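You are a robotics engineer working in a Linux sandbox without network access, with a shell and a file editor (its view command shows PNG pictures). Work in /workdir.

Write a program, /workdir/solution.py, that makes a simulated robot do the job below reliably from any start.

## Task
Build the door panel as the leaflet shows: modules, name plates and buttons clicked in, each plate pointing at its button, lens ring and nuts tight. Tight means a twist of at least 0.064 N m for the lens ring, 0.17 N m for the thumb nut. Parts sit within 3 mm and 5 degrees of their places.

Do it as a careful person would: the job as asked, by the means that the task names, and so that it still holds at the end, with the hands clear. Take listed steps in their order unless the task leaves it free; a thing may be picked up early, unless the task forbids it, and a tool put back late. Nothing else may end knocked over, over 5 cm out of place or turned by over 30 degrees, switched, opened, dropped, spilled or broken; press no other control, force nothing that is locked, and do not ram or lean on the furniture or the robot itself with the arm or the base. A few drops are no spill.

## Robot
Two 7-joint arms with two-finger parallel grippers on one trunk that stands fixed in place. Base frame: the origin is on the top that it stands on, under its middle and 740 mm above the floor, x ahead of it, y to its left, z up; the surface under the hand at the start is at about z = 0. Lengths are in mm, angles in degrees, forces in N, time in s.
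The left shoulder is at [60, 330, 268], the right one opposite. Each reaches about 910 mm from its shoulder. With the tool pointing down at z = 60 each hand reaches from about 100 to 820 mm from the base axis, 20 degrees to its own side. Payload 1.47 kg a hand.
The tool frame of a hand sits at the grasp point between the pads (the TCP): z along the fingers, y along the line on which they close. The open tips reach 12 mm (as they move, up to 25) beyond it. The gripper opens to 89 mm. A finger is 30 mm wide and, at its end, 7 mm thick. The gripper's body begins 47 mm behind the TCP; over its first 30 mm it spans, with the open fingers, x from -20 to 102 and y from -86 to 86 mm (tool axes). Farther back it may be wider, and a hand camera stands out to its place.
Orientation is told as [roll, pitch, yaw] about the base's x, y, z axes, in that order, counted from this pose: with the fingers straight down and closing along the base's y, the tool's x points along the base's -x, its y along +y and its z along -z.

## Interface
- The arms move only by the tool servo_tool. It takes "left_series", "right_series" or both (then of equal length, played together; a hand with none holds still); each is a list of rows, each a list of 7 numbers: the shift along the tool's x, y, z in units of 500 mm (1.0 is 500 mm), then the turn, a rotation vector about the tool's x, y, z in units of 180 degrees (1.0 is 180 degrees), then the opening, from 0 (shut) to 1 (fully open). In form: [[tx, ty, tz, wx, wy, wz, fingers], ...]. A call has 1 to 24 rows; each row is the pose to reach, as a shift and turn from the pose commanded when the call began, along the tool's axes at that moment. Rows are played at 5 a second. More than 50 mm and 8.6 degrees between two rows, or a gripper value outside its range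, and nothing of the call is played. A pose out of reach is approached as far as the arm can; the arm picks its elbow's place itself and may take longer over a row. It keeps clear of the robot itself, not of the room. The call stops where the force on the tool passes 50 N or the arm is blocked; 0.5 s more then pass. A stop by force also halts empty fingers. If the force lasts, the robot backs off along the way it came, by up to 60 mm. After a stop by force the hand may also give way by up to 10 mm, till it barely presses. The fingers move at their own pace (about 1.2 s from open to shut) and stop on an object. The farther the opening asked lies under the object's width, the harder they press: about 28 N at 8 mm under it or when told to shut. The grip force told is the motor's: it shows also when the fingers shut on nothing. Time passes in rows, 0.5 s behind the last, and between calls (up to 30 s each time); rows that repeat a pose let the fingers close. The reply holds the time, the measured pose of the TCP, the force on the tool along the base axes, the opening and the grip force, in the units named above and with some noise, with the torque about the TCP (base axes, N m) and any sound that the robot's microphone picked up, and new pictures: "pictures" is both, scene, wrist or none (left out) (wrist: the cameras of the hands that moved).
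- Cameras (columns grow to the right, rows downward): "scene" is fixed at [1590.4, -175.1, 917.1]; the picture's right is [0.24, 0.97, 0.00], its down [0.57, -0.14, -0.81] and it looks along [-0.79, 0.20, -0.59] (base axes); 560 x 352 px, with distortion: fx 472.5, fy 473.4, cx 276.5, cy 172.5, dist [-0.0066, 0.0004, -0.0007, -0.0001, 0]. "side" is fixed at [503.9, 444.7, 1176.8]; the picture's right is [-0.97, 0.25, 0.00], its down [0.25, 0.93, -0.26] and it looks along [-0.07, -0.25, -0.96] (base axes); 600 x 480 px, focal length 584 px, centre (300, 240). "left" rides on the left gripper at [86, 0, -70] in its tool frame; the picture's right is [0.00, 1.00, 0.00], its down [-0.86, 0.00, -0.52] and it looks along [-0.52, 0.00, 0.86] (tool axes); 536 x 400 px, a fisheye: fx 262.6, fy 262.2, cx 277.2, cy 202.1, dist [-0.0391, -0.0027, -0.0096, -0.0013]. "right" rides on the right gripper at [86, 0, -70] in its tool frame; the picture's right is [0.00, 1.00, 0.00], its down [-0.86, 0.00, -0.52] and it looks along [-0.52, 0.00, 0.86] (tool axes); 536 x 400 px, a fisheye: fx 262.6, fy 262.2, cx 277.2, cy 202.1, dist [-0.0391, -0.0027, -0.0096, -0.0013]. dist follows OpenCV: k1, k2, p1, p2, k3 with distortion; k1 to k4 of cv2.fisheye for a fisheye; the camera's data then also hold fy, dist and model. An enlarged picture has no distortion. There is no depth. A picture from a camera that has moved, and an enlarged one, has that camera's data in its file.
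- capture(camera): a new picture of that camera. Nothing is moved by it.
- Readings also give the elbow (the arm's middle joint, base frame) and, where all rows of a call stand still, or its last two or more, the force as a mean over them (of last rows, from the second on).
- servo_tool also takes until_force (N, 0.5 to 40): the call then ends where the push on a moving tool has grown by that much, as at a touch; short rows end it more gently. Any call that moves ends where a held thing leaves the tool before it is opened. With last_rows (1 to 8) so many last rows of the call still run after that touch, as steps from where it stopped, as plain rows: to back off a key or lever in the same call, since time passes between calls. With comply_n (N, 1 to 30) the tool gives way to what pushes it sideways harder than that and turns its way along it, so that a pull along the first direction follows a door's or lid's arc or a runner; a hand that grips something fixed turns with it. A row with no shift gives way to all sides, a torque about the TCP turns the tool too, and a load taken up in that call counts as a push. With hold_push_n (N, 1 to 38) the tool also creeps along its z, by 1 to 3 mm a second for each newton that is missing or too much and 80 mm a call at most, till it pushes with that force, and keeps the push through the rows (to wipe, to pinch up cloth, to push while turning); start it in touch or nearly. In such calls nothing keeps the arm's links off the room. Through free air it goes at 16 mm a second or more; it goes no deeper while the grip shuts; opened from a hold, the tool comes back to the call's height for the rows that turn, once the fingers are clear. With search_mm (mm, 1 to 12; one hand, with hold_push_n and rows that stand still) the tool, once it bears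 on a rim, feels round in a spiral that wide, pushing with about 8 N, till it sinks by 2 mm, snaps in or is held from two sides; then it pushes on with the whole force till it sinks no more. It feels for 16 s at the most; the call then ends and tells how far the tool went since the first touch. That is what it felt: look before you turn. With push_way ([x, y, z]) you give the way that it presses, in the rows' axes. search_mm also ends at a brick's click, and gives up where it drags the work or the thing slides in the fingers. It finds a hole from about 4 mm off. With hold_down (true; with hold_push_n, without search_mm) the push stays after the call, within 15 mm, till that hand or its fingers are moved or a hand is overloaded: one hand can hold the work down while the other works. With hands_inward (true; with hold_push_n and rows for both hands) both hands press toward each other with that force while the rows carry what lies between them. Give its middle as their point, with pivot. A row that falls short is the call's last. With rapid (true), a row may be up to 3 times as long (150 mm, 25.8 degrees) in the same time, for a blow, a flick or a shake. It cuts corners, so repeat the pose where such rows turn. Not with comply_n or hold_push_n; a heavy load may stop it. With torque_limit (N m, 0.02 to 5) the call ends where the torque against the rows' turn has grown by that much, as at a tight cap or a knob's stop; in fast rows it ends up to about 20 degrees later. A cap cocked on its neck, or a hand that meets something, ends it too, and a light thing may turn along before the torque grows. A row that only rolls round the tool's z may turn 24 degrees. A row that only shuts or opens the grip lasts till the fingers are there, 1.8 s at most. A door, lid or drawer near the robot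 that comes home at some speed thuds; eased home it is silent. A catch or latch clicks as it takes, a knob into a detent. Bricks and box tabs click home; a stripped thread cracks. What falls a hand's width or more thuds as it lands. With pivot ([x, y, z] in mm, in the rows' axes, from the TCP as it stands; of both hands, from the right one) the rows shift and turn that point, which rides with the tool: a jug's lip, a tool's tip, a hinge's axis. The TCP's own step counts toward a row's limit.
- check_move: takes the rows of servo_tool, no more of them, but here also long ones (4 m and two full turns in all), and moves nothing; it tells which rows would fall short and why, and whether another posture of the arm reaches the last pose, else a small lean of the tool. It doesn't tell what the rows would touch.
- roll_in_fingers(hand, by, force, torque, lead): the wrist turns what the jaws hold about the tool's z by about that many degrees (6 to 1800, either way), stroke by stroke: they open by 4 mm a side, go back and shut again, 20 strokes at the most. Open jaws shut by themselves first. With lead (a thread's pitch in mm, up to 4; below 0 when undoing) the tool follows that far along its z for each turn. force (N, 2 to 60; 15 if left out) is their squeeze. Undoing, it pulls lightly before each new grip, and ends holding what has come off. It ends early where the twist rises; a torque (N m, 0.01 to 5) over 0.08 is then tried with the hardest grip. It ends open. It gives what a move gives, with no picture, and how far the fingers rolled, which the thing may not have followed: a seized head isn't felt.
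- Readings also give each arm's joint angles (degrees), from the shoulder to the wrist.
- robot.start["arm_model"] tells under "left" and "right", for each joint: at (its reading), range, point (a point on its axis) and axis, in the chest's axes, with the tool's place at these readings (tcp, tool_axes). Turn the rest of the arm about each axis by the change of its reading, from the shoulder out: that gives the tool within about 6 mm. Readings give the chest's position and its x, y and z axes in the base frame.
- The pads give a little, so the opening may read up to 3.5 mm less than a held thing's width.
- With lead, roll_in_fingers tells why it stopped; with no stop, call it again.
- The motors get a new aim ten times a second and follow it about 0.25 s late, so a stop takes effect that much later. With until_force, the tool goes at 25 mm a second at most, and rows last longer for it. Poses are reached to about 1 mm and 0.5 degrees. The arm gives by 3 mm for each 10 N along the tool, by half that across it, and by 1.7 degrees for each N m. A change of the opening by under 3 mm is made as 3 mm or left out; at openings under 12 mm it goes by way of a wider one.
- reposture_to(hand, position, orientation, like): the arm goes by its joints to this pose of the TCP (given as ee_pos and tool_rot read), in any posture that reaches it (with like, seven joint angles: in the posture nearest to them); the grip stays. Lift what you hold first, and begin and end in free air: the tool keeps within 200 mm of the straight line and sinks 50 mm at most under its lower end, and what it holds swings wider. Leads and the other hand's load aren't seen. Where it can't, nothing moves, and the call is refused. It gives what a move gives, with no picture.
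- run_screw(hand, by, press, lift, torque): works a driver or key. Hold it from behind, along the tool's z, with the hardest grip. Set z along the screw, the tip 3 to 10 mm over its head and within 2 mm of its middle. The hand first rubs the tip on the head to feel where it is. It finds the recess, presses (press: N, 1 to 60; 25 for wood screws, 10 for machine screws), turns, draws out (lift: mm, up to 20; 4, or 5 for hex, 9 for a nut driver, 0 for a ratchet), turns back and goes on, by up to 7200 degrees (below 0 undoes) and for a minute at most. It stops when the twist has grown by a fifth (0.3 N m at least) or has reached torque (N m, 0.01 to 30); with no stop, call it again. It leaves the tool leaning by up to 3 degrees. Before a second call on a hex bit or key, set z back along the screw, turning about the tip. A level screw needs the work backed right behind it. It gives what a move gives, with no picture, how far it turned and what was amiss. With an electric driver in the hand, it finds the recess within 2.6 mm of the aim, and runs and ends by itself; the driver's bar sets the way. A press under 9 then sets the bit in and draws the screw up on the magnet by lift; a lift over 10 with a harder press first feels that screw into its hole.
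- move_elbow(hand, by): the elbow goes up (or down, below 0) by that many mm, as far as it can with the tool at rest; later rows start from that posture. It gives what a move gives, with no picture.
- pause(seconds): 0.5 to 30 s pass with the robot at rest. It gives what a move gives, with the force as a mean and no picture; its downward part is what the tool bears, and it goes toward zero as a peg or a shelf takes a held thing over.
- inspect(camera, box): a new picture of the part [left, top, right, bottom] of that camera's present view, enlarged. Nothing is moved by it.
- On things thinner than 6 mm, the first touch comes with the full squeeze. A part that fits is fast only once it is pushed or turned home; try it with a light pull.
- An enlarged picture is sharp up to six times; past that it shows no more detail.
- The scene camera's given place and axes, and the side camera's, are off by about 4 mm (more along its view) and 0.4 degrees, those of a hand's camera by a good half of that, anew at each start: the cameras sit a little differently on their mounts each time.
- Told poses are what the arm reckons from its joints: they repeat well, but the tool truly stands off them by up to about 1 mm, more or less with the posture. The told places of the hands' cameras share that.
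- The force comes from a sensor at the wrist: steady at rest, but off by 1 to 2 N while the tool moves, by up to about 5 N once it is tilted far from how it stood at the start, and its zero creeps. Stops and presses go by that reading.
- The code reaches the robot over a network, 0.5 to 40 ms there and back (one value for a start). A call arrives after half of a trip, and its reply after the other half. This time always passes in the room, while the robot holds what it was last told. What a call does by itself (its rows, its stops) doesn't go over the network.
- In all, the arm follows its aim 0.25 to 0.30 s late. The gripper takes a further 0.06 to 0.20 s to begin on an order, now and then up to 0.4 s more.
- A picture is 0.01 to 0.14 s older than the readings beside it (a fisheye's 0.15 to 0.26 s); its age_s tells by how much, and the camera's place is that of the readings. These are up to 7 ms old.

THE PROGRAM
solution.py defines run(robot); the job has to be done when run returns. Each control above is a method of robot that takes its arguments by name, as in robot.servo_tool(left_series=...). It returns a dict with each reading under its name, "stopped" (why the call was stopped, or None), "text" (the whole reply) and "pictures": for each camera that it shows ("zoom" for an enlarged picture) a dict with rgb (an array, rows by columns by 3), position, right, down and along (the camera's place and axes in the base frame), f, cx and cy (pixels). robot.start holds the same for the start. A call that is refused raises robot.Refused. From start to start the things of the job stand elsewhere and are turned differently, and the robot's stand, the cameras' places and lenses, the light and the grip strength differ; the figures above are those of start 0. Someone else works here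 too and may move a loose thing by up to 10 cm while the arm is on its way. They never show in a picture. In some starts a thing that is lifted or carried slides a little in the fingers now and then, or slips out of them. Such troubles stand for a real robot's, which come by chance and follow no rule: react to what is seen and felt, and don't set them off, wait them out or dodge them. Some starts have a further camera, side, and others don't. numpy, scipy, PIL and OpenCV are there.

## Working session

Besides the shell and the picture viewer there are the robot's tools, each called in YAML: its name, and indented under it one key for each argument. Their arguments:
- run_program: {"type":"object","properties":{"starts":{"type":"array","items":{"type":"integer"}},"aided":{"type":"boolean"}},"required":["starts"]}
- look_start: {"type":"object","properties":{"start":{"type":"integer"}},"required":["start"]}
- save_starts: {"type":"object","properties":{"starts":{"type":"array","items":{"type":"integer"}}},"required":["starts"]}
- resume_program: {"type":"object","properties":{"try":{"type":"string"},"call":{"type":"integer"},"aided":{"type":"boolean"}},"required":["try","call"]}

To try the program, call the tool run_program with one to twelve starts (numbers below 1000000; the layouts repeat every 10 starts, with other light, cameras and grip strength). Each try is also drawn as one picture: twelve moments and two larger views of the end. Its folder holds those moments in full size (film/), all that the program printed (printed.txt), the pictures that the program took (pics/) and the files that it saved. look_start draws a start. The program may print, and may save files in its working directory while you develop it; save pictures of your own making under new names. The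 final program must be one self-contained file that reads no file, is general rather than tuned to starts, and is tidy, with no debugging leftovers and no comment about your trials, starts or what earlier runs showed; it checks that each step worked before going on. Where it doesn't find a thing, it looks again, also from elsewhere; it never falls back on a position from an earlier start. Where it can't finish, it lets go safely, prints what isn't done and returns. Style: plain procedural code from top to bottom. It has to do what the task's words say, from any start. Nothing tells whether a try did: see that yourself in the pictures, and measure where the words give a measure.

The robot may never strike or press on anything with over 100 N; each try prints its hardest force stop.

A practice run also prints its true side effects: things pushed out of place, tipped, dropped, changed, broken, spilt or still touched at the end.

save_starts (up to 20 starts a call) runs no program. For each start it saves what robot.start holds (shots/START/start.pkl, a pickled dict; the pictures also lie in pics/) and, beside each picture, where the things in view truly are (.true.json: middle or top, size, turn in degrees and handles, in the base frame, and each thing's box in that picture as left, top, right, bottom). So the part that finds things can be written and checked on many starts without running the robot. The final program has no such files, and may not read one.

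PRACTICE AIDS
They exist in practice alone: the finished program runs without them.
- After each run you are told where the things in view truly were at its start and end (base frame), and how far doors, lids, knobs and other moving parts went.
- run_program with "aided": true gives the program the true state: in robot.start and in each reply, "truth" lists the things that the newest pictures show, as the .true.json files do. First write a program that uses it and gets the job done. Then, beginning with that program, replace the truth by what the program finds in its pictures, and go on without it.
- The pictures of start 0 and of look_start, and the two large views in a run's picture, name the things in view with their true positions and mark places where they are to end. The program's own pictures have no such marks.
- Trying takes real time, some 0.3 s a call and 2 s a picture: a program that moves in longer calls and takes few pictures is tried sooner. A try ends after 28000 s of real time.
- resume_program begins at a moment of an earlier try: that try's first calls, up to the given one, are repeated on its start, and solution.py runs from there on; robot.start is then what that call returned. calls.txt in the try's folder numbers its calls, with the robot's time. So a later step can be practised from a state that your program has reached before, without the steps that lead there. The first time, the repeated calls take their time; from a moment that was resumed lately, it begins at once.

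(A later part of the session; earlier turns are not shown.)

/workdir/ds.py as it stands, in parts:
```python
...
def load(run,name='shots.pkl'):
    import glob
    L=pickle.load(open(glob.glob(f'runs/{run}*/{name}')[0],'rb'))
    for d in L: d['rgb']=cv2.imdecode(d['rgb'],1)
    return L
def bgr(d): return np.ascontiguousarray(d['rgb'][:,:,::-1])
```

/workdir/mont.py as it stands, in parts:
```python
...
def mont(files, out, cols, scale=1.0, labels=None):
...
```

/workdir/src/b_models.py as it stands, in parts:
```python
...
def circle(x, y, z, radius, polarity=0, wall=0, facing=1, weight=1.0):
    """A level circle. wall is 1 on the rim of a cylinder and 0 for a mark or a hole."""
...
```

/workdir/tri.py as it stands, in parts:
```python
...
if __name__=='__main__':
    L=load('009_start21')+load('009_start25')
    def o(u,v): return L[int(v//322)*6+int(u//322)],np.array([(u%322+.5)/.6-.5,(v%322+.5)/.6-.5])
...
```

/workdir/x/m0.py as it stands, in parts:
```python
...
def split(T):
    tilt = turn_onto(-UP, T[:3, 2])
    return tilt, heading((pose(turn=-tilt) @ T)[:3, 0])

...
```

View /workdir/start0/pics/000_scene.png

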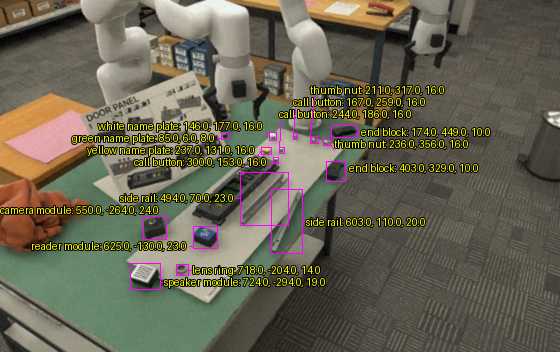

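```bash
cd /workdir && ls runs/014_start1 runs/014_start1/film runs/009_start21 | head -60; cat dev.py ds.py mont.py truth.py; cat x/e9.py x/e10.py; cat e6.py; python3 -c "
import json
L=json.load(open('layouts.json'))
print(type(L), list(L)[:3])
print(json.dumps(L['1'] if isinstance(L,dict) else L[1])[:2500])"
```

```text
runs/009_start21:
calls.txt
film
film.png
pics
printed.txt
shots.pkl
solution.py

runs/014_start1:
calls.txt
film
film.png
pics
printed.txt
solution.py

runs/014_start1/film:
00_281s.png
01_297s.png
02_313s.png
03_347s.png
04_366s.png
05_386s.png
06_407s.png
07_429s.png
08_452s.png
09_501s.png
10_528s.png
11_551s.png
import glob,pickle,cv2,numpy as np
from mont import mont
def lib(*names):
    g={'__name__':'sol'}
    for f in sorted(glob.glob('src/*.py')):
        if not names or f[4] in names: exec(compile(open(f).read(),f,'exec'),g)
    return type('L',(),{k:(staticmethod(v) if callable(v) else v) for k,v in g.items() if not k.startswith('__')}),g
def old_views(L,run):
    from ds import load
    V=[]
    for d in load(run):
        T=np.eye(4); T[:3,3],T[:3,:3]=d['pose']
        v=L.make_view(d,d['hand'],T,d['gap']); v['tag']=d['tag']; v['m0']=L.inverse(T)@L.camera_pose(d); V.append(v)
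    for h in('left','right'):
        M=[v['m0'] for v in V if v['hand']==h]
        if M:
            T=np.mean(M,0); T[:3,:3]=L.Rotation.from_matrix(T[:3,:3]).as_matrix(); L.MOUNT[h]=T
    return V
def draw(L,view,items,s=1.0,gamma=0.75,crop=None):
    im=(255*(view['rgb'][:,:,::-1]/255.)**gamma).astype(np.uint8); im=cv2.resize(im,None,fx=s,fy=s,interpolation=cv2.INTER_CUBIC)
    allp=[]
    for form,T in items:
        e=L.visible_edges(form,T,view)
        if not len(e): continue
        for u in (L.project(view,L.apply(T,e[:,:3]))+.5)*s-.5: cv2.circle(im,(int(u[0]*16),int(u[1]*16)),16,(0,0,255),-1,cv2.LINE_AA,4); allp.append(u)
    if crop and allp:
        c=(np.min(allp,0)+np.max(allp,0))/2; im=cv2.getRectSubPix(im,(crop,crop),tuple(map(float,c)))
    return im
def show(L,T): return f"{T[:3,3].round(2)} yaw {L.heading(T[:3,0]):.2f} tilt {L.angle_between(T[:3,2],L.UP):.2f}"
import pickle,cv2,numpy as np
def load(run,name='shots.pkl'):
    import glob
    L=pickle.load(open(glob.glob(f'runs/{run}*/{name}')[0],'rb'))
    for d in L: d['rgb']=cv2.imdecode(d['rgb'],1)
    return L
def bgr(d): return np.ascontiguousarray(d['rgb'][:,:,::-1])
import sys, cv2, numpy as np
def mont(files, out, cols, scale=1.0, labels=None):
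    ims=[cv2.imread(f) if isinstance(f,str) else f for f in files]
    ims=[cv2.resize(i,None,fx=scale,fy=scale,interpolation=cv2.INTER_CUBIC if scale>1 else cv2.INTER_AREA) if i is not None else np.zeros((10,10,3),np.uint8) for i in ims]
    h=max(i.shape[0] for i in ims); w=max(i.shape[1] for i in ims)
    rows=(len(ims)+cols-1)//cols
    M=np.zeros((rows*h,cols*w,3),np.uint8)
    for k,i in enumerate(ims):
        r,c=divmod(k,cols); M[r*h:r*h+i.shape[0],c*w:c*w+i.shape[1]]=i
        if labels: cv2.putText(M,str(labels[k]),(c*w+4,r*h+16),0,0.5,(0,255,255),1)
    cv2.imwrite(out,M)
if __name__=='__main__':
    mont(sys.argv[4:],sys.argv[1],int(sys.argv[2]),float(sys.argv[3]))
import json,glob,pickle,sys
def truth(s):
    T=[]
    for f in sorted(glob.glob(f'shots/{s}/pics/*.true.json')):
        for t in json.load(open(f))['things']:
            t=dict(t); t.pop('box',None)
            if t not in T: T.append(t)
    return T
if __name__=='__main__':
  for s in map(int,sys.argv[1:]):
    d=pickle.load(open(f'shots/{s}/start.pkl','rb'))
    print('---',s,list(d['pictures']),d['left_ee_pos'],d['left_tool_rot'],d['right_ee_pos'],d['right_tool_rot'],d['chest position'])
    for t in sorted(truth(s),key=lambda t:t['name']): print('  ',t['name'],t['centre'],t['size'],t['yaw'],t['tilt'],t['foot_top_z'],{k:v for k,v in t.items() if k not in('name','centre','size','yaw','tilt','foot_top_z')} or '')

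def put(h, P, name, goal, H, over, radius):
    F = SHAPES[name]
    G = goal @ inverse(H)
    goto(h, lifted(G, 55), hold=0); settle(h, lifted(G, over + 3)); st(h, "over")
    photo(h, apply(goal, (0, 0, 12)), radius, name + " over")
    goto(h, lifted(G, -2), step=2, hold=0, until_force=3); st(h, "touch"); print("  above seat", (tool(h)[:3, 3] - G[:3, 3]).round(2))
    for f in (5, 10, 15, 20, 25, 30):
        r = play(h, [tool(h)] * 3, hold_push_n=f); st(h, f"push {f}"); print("  above seat", (tool(h)[:3, 3] - G[:3, 3]).round(2))
        if "snap" in r["text"]: break
    grip(h, gap_of(h) + 7)
    goto(h, lifted(tool(h), 45), hold=2)
    photo(h, apply(goal, (0, 0, 12)), radius, name + " done")

def run(robot):
    init(robot); h = "right"
    for k in range(3):
        t0 = time.time()
        r = order("roll_in_fingers", hand=h, by=1440, force=15, torque=0.1, lead=0.75); st(h, "roll"); print({k: v for k, v in r.items() if not k.startswith(("left", "right", "text", "chest"))}, time.time() - t0)
        if "twist" in r["text"] or "torque" in r["text"].split("chest axes")[-1]: break
    goto(h, lifted(tool(h), 50), hold=2)
    photo(h, vec(496, -72, 55), 35, "ring done")
    park(h); h = "left"
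    P = calibrate(h, pose((424.8, -0.4, 8), (0, 0, 134.9)))
    T = pose((237, 131, 8), (0, 0, 135))
    H, H2 = pick(h, "plate", T, hold_of(8, 18, -90), 32, 18, 30)
    H2[2, 3] = H[2, 3]; H2[:2, 3] = (H2[:2, 3] + H[:2, 3]) / 2
    put(h, P, "plate", P @ pose((ROWS["yellow"], PLATE_Y, 30)), H2, 6, 50)
    T = pose((290, 167, 8))
    H, H2 = pick(h, "button", T, hold_of(8, 16, 45), 30, 16, 25)
    H2[2, 3] = H[2, 3]; H2[:2, 3] = (H2[:2, 3] + H[:2, 3]) / 2
    put(h, P, "button", P @ pose((ROWS["yellow"], BUTTON_Y, 30), (0, 0, -135)), H2, 6, 50)
    dump()

def put(h, name, goal, H, over, radius, spot, opening, keep=False):
    G = goal @ inverse(H)
    goto(h, lifted(G, 55), hold=0); settle(h, lifted(G, over + 3)); st(h, "over")
    photo(h, apply(goal, spot), radius, name + " over")
    goto(h, lifted(G, -2), step=3, hold=0, until_force=3); st(h, "touch"); print("  above seat", (tool(h)[:3, 3] - G[:3, 3]).round(2))
    r = play(h, [tool(h)] * 3, hold_push_n=5); st(h, f"push"); print("  above seat", (tool(h)[:3, 3] - G[:3, 3]).round(2))
    if keep: return G
    grip(h, opening); st(h, "open")
    goto(h, lifted(tool(h), 45), hold=2)
    photo(h, apply(goal, spot), radius, name + " done")

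def run(robot):
    init(robot); h = "left"
    goto(h, lifted(tool(h), 60))
    P = calibrate(h, pose((424, 0, 8), (0, 0, 134.9)))
    for T, side in ((pose((494, 70, 8), (0, 0, 135)), 1), (pose((610, 71, 8), (0, 0, -26)), -1)):
        F = SHAPES["rail"]; vs = []
        for x in (-85, 85):
            p = apply(T, (x, 0, 15))
            for turn in (-50, 30):
                goto(h, looking(h, p, azimuth(h, p) + turn, 190, 10), gap=24, hold=2); vs.append(photo(h, p, 55, "rail"))
        best = max((fit(F, T @ spin(a), vs, (3, 3, .5, 1, .3, 1), (3, 2, 1.5, 1, .7, .5)) for a in (0, 180)), key=lambda X: edge_score(F, X, vs))
        T = best; print("rail", show(T), edge_score(F, T, vs))
        goal = P @ spin(0 if side > 0 else 180) @ pose((0, 35, 30))
        yaw = 180 if side > 0 else 0
        G = T @ hold_of(18, 3, yaw, 0, 5.5)
        goto(h, lifted(G, 35), hold=0); goto(h, G, step=20); settle(h, G); st(h, "at")
        grip(h, 0); st(h, "shut")
        H = inverse(tool(h)) @ T
        goto(h, lifted(tool(h), 80)); st(h, "up")
        spot = (-90 if yaw else 90, 0, 8)
        v = photo(h, apply(tool(h) @ H, spot), 55, "rail held")
        T2 = fit(F, tool(h) @ H, [v], (2, 1, 1, 1, 1, .5), (3, 2, 1.5, 1, .7, .5)); H2 = inverse(tool(h)) @ T2
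        print("in hand", H[:3, 3].round(2), H2[:3, 3].round(2), turn_of(H2 @ inverse(H)).round(2), edge_score(F, T2, [v]))
        put(h, "rail", goal, H2, 7, 55, spot, 14)
    for T, end in ((pose((291, 303, 8), (0, 0, 135)) @ pose((4.6, 0, 0)), 1),):
        H, H2 = pick(h, "block", T, hold_of(13, 32, 90), 48, 32, 60)
        H2[2, 3] = H[2, 3]
        put(h, "block", P @ spin(0 if end > 0 else 180) @ pose((144, 0, 30)), H2, 30, 60, (0, 0, 12), 38)
    T = pose((228.5, 313, 8))
    H, H2 = pick(h, "nut", T, hold_of(5, 23, azimuth(h, T[:3, 3])), 38, 22, 25)
    H2[2, 3] = H[2, 3]
    p = apply(P, (144, 0, 50))
    G = upright(p, azimuth(h, p) + 160) @ pose(-H2[:3, 3])
    put(h, "nut", G @ H2, H2, 10, 40, (0, 0, 5), 30, keep=True)
    for k in range(5):
        r = play(h, [tool(h) @ spin(20 * j) for j in range(1, 9)], hold_push_n=3, torque_limit=0.12); st(h, "turn")
        if not r["stopped"]: r = play(h, [tool(h) @ spin(20 * j) for j in range(1, 9)], hold_push_n=3, torque_limit=0.12); st(h, "turn")
        print("  above seat", (tool(h)[:3, 3] - G[:3, 3]).round(2))
        if r["stopped"]: break
        grip(h, 31)
        for _ in range(2): play(h, [tool(h) @ spin(-20 * j) for j in range(1, 9)])
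        settle(h, lifted(G, tool(h)[2, 3] - G[2, 3])); grip(h, 10); st(h, "regrip")
    photo(h, p, 40, "nut turned")
    dump()
import time
def run(robot):
    init(robot); t0=time.time()
    PARK={'left':A(150,680,380),'right':A(150,-680,380)}
    def park(h): goto(h,PARK[h],down(azim(h,PARK[h])+180))
    for h in SH: goto(h,pose(h)[0]*A(1,1,0)+A(0,0,400),pose(h)[1])
    park('left')
    for h,spots in (('right',((420,20),(620,30),(560,-140),(730,-170),(690,-380),(510,-330))),('left',((290,500),(420,350),(510,180),(300,300),(310,130),(160,110)))):
        for x,y in spots:
            R=down(azim(h,(x,y))+180)@rv([0,18,0]); p=A(x,y,500)-R@CAM_P
            r=goto(h,p,R); call('pause',seconds=0.5); print(p.round(),st(h))
            keep('survey',h,call('inspect',camera=h,box=[142,15,412,285])['pictures']['zoom'])
        if h=='right': park(h)
    dump(); print(time.time()-t0)
<class 'list'> [[{'name': 'side rail', 'centre': [494.0, 70.0, 23.0], 'size': [254.0, 14.0, 30.0], 'yaw': 135.0, 'tilt': 0, 'foot_top_z': [8.0, 38.0]}, {'name': 'end block', 'centre': [174.0, 449.0, 10.0], 'size': [41.0, 84.0, 20.0], 'yaw': -173.0, 'tilt': 0, 'foot_top_z': [0.0, 20.0]}, {'name': 'side rail', 'centre': [603.0, 110.0, 20.0], 'size': [254.0, 14.0, 30.0], 'yaw': 147.0, 'tilt': 9, 'foot_top_z': [0.0, 40.0]}, {'name': 'end block', 'centre': [403.0, 329.0, 10.0], 'size': [41.0, 84.0, 20.0], 'yaw': -125.0, 'tilt': 0, 'foot_top_z': [0.0, 20.0]}, {'name': 'camera module', 'centre': [550.0, -264.0, 24.0], 'size': [52.0, 54.0, 36.0], 'yaw': -177.0, 'tilt': 10, 'foot_top_z': [0.0, 48.0]}, {'name': 'speaker module', 'centre': [724.0, -294.0, 19.0], 'size': [44.0, 54.0, 30.0], 'yaw': 144.0, 'tilt': 11, 'foot_top_z': [0.0, 39.0]}, {'name': 'reader module', 'centre': [625.0, -130.0, 23.0], 'size':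 [36.0, 54.0, 30.0], 'yaw': 138.0, 'tilt': 0, 'foot_top_z': [8.0, 38.0]}, {'name': 'lens ring', 'centre': [718.0, -204.0, 14.0], 'size': [29.0, 29.0, 11.0], 'yaw': 111.0, 'tilt': 0, 'foot_top_z': [8.0, 19.0]}, {'name': 'white name plate', 'centre': [146.0, 177.0, 16.0], 'size': [18.0, 30.0, 15.0], 'yaw': 90.0, 'tilt': 0, 'foot_top_z': [8.0, 23.0]}, {'name': 'call button', 'centre': [300.0, 153.0, 16.0], 'size': [16.0, 16.0, 16.0], 'yaw': 153.0, 'tilt': 0, 'foot_top_z': [8.0, 24.0]}, {'name': 'yellow name plate', 'centre': [237.0, 131.0, 16.0], 'size': [18.0, 30.0, 15.0], 'yaw': 135.0, 'tilt': 0, 'foot_top_z': [8.0, 23.0]}, {'name': 'call button', 'centre': [244.0, 186.0, 16.0], 'size': [16.0, 16.0, 16.0], 'yaw': 96.0, 'tilt': 0, 'foot_top_z': [8.0, 24.0]}, {'name': 'green name plate', 'centre': [85.0, 6.0, 8.0], 'size': [18.0, 30.0, 15.0], 'yaw': 23.0, 'tilt': 0, 'foot_top_z': [0.0, 15.0]}, {'name': 'call button', 'centre': [167.0, 259.0, 16.0], 'size': [16.0, 16.0, 16.0], 'yaw': -46.0, 'tilt': 0, 'foot_top_z': [8.0, 24.0]}, {'name': 'thumb nut', 'centre': [211.0, 317.0, 16.0], 'size': [23.0, 23.0, 16.0], 'yaw': -88.0, 'tilt': 0, 'foot_top_z': [8.0, 24.0]}, {'name': 'thumb nut', 'centre': [236.0, 356.0, 16.0], 'size': [23.0, 23.0, 16.0], 'yaw': 149.0, 'tilt': 0, 'foot_top_z': [8.0, 24.0]}], [{'name': 'side rail', 'centre': [494.0, 70.0, 23.0], 'size': [254.0, 14.0, 30.0], 'yaw': 135.0, 'tilt': 0, 'foot_top_z': [8.0, 38.0]}, {'name': 'end block', 'centre': [410.0, 304.0, 16.0], 'size': [41.0, 84.0, 20.0], 'yaw': 123.0, 'tilt': 7, 'foot_top_z': [0.0, 31.0]}, {'name': 'side rail', 'centre': [610.0, 71.0, 23.0], 'size': [254.0, 14.0, 30.0], 'yaw': -26.0, 'tilt': 0, 'foot_top_z': [8.0, 38.0]}, {'name': 'end block', 'centre': [291.0, 303.0, 18.0], 'size': [41.0, 84.0, 20.0], 'yaw':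 135.0, 'tilt': 0, 'foot_top_z': [8.0, 28.0]}, {'name': 'camera module', 'centre': [580.0, -191.0, 26.0], 'size': [52.0, 54.0, 36.0], 'yaw': 135.0, 'tilt': 0, 'foot_top_z': [8.0, 44.0]}, {'name': 'speaker module', 'centre': [500.0, -300.0, 15.0], 'size': [44.0, 54.0, 30.0], 'yaw': 2.0, 'tilt': 0, 'foot_top_z': [0.0, 30.0]}, {'name': 'reader module', 'centre': [641.0, -120.0, 23.0], 'size': [36.0, 54.0, 30.0], 'yaw': -149.0, 'tilt': 0, 'foot_top_z': [8.0, 38.0]}, {'name': 'lens ring', 'centre': [701.0, -214.0, 14.0], 'size': [29.0, 29.0, 11.0], 'yaw': -59.0, 'tilt': 0, 'foot_top_z': [8.0, 19.0]}, {'name': 'white name plate', 'centre': [65.0, 210.0, 9.0], 'size': [18.0, 30.0, 15.0], 'yaw': 65.0, 'tilt': 90, 'foot_top_z': [0.0, 18.0]}, {'name': 'call button', 'centre': [290.0, 167.0, 16.0], 'size': [16.0, 16.0, 16.0], 'yaw': 42.0, 'tilt': 0, 'foot_top_z': [8.0, 24.0]}, {'name': 'yellow name plate', 'centre': [237.0, 131.0, 16.0], 'size': [18.0, 30.0, 15.0], 'yaw': 135.0, 'tilt': 0, 'foot_top_z': [8.0, 23.0]}, {'name': 'call button', 'centre': [243.0, 257.0, 16.0], 'size': [16.0, 16.0, 16.0], 'yaw': -54.0, 'tilt': 0, 'foot_top_z': [8.0, 24.0]}, {'name': 'green name plate', 'centre': [194.0, 173.0, 16.0], 'size': [18.0, 30.0, 15.0], 'yaw': 135.0, 'tilt': 0, 'foot_top_z': [8.0, 23.0]}, {'name': 'call button', 'centre': [151.0, 269.0, 16.0], 'size': [16.0, 16.0, 16.0], 'yaw': -112.0, 'tilt': 0, 'foot_top_z': [8.0, 24.0]}, {'name': 'thumb nut', 'centre': [228.0, 313.0, 16.0], 'size': [23.0, 23.0, 16.0], 'yaw': -117.0, 'tilt': 0, 'foot_top_z': [8.0, 24.0]}, {'name': 'thumb nut', 'centre': [258.0, 415.0, 11.0], 'size': [23.0, 23.0, 16.0], 'yaw': -141.0, 'tilt': 84, 'foot_top_z': [-5.0, 27.0]}], [{'name': 'side rail', 'centre': [494.0, 70.0, 23.0], 'size': [254.0, 14.0, 30.0], 'yaw':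 135.0, 'tilt': 0, 'foot_top_z': [8.0, 38.0]}, {'name': 'end block', 'centre': [477.0, 153.0, 18.0], 'size': [41.0, 84.0, 20.0], 'yaw': -142.0, 'tilt': 0, 'foot_top_z': [8.0, 28.0]}, {'name': 'side rail', 'centre': [649.0, 69.0, 15.0], 'size': [254.0, 14.0, 30.0], 'yaw': -40.0, 'tilt': 0, 'foot_top_z': [0.0, 30.0]}, {'name': 'end block', 'centre': [291.0, 303.0, 18.0], 'size': [41.0, 84.0, 20.0], 'yaw': 135.0, 'tilt': 0, 'foot_top_z': [8.0, 28.0]}, {'name': 'camera module', 'centre': [578.0, -223.0, 26.0], 'size': [52.0, 54.0, 36.0], 'yaw': -39.0, 'tilt': 0, 'foot_top_z': [8.0, 44.0]}, {'name': 'speaker module', 'centre': [608.0, -330.0, 20.0], 'size': [44.0, 54.0, 30.0], 'yaw': 145.0, 'tilt': 10, 'foot_top_z': [0.0, 40.0]}, {'name': 'reader module', 'centre': [697.0, -91.0, 23.0], 'size': [36.0, 54.0, 30.0], 'yaw': -168.0, 'tilt': 0, 'foot_top_z': [8.0, 38.0]}, {'name': 'lens ring', 'centre': [693.0, -198.0, 14.0], 'size': [29.0, 29.0, 11.0], 'yaw': 25.0, 'tilt': 0, 'foot_top_z': [8.0, 19.0]}, {'name': 'white name plate', 'centre': [105.0, 186.0, 13.0], 'size': [18.0, 30.0, 15.0], 'yaw': 90.0, 'tilt': 21, 'foot_top_z': [0.0, 26.0]}, {'name': 'call button', 'centre': [283.0, 177.0, 16.0], 'size': [16.0, 16.0, 16.0], 'yaw': 135.0, 'tilt': 0, 'foot_top_z': [8.0, 24.0]}, {'name': 'yellow name plate', 'centre': [237.0, 131.0, 16.0], 'size': [18.0, 30.0, 15.0], 'yaw': 135.0, 'tilt': 0, 'foot_top_z': [8.0, 23.0]}, {'name': 'call button', 'centre': [240.0, 219.0, 16.0], 'size': [16.0, 16.0, 16.0], 'yaw': 135.0, 'tilt': 0, 'foot_top_z': [8.0, 24.0]}, {'name': 'green name plate', 'centre': [194.0, 173.0, 16.0], 'size': [18.0, 30.0, 15.0], 'yaw': 135.0, 'tilt': 0, 'foot_top_z': [8.0, 23.0]}, {'name': 'call button', 'centre': [163.0, 258.0, 16.0], 'size': [16.0, 16.0, 16.0], 'yaw':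 59.0, 'tilt': 0, 'foot_top_z': [8.0, 24.0]}, {'name': 'thumb nut', 'centre': [201.0, 324.0, 16.0], 'size': [23.0, 23.0, 16.0], 'yaw': 128.0, 'tilt': 0, 'foot_top_z': [8.0, 24.0]}, {'name': 'thumb nut', 'centre': [391.0, 310.0, 9.0], 'size': [23.0, 23.0, 16.0], 'yaw': -63.0, 'tilt': 10, 'foot_top_z': [-1.0, 20.0]}]]
[{"name": "side rail", "centre": [494.0, 70.0, 23.0], "size": [254.0, 14.0, 30.0], "yaw": 135.0, "tilt": 0, "foot_top_z": [8.0, 38.0]}, {"name": "end block", "centre": [410.0, 304.0, 16.0], "size": [41.0, 84.0, 20.0], "yaw": 123.0, "tilt": 7, "foot_top_z": [0.0, 31.0]}, {"name": "side rail", "centre": [610.0, 71.0, 23.0], "size": [254.0, 14.0, 30.0], "yaw": -26.0, "tilt": 0, "foot_top_z": [8.0, 38.0]}, {"name": "end block", "centre": [291.0, 303.0, 18.0], "size": [41.0, 84.0, 20.0], "yaw": 135.0, "tilt": 0, "foot_top_z": [8.0, 28.0]}, {"name": "camera module", "centre": [580.0, -191.0, 26.0], "size": [52.0, 54.0, 36.0], "yaw": 135.0, "tilt": 0, "foot_top_z": [8.0, 44.0]}, {"name": "speaker module", "centre": [500.0, -300.0, 15.0], "size": [44.0, 54.0, 30.0], "yaw": 2.0, "tilt": 0, "foot_top_z": [0.0, 30.0]}, {"name": "reader module", "centre": [641.0, -120.0, 23.0], "size": [36.0, 54.0, 30.0], "yaw": -149.0, "tilt": 0, "foot_top_z": [8.0, 38.0]}, {"name": "lens ring", "centre": [701.0, -214.0, 14.0], "size": [29.0, 29.0, 11.0], "yaw": -59.0, "tilt": 0, "foot_top_z": [8.0, 19.0]}, {"name": "white name plate", "centre": [65.0, 210.0, 9.0], "size": [18.0, 30.0, 15.0], "yaw": 65.0, "tilt": 90, "foot_top_z": [0.0, 18.0]}, {"name": "call button", "centre": [290.0, 167.0, 16.0], "size": [16.0, 16.0, 16.0], "yaw": 42.0, "tilt": 0, "foot_top_z": [8.0, 24.0]}, {"name": "yellow name plate", "centre": [237.0, 131.0, 16.0], "size": [18.0, 30.0, 15.0], "yaw": 135.0, "tilt":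 0, "foot_top_z": [8.0, 23.0]}, {"name": "call button", "centre": [243.0, 257.0, 16.0], "size": [16.0, 16.0, 16.0], "yaw": -54.0, "tilt": 0, "foot_top_z": [8.0, 24.0]}, {"name": "green name plate", "centre": [194.0, 173.0, 16.0], "size": [18.0, 30.0, 15.0], "yaw": 135.0, "tilt": 0, "foot_top_z": [8.0, 23.0]}, {"name": "call button", "centre": [151.0, 269.0, 16.0], "size": [16.0, 16.0, 16.0], "yaw": -112.0, "tilt": 0, "foot_top_z": [8.0, 24.0]}, {"name": "thumb nut", "centre": [228.0, 313.0, 16.0], "size": [23.0, 23.0, 16.0], "yaw": -117.0, "tilt": 0, "foot_top_z": [8.0, 24.0]}, {"name": "thumb nut", "centre": [258.0, 415.0, 11.0], "size": [23.0, 23.0, 16.0], "yaw": -141.0, "tilt": 84, "foot_top_z": [-5.0, 27.0]}]
```

```bash
cd /workdir && cat > t5.py <<'E'
from ds import *
from mont import mont
L=load('009_start21'); print([ (d['rgb'].shape,round(d['f'])) for d in L][:2])
mont([bgr(d) for d in L],'v/a.png',4,0.62)
L=load('009_start25')
mont([bgr(d) for d in L],'v/b.png',4,0.62)
import json,numpy as np,cv2
Ls=json.load(open('layouts.json'))
ims=[]
for k,l in enumerate(Ls):
    im=np.full((500,480,3),255,np.uint8)
    f=lambda x,y:(int(260-y*.45),int(430-x*.48))
    for t in l:
        x,y,_=t['centre']; a=np.radians(t['yaw']); sx,sy,_=t['size']
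        c=np.array([[np.cos(a),-np.sin(a)],[np.sin(a),np.cos(a)]])@(np.array([[1,1,-1,-1],[1,-1,-1,1]])*[[sx/2],[sy/2]])+[[x],[y]]
        col=(0,0,255) if t['tilt']>45 else (255,0,0) if t['tilt']>2 else (0,0,0)
        cv2.polylines(im,[np.array([f(*p) for p in c.T])],True,col); cv2.putText(im,t['name'].split()[0][:3],f(x,y),0,.3,(0,120,0))
    for y in(-330,330): cv2.circle(im,f(60,y),int(63*.46),(100,100,100))
    cv2.circle(im,f(0,0),22,(100,100,100)); cv2.putText(im,str(k),(10,20),0,.7,0)
    ims.append(im)
mont(ims,'v/c.png',4,1)
E
python3 t5.py
```

```text
[((536, 536, 3), 351), ((536, 536, 3), 351)]
```

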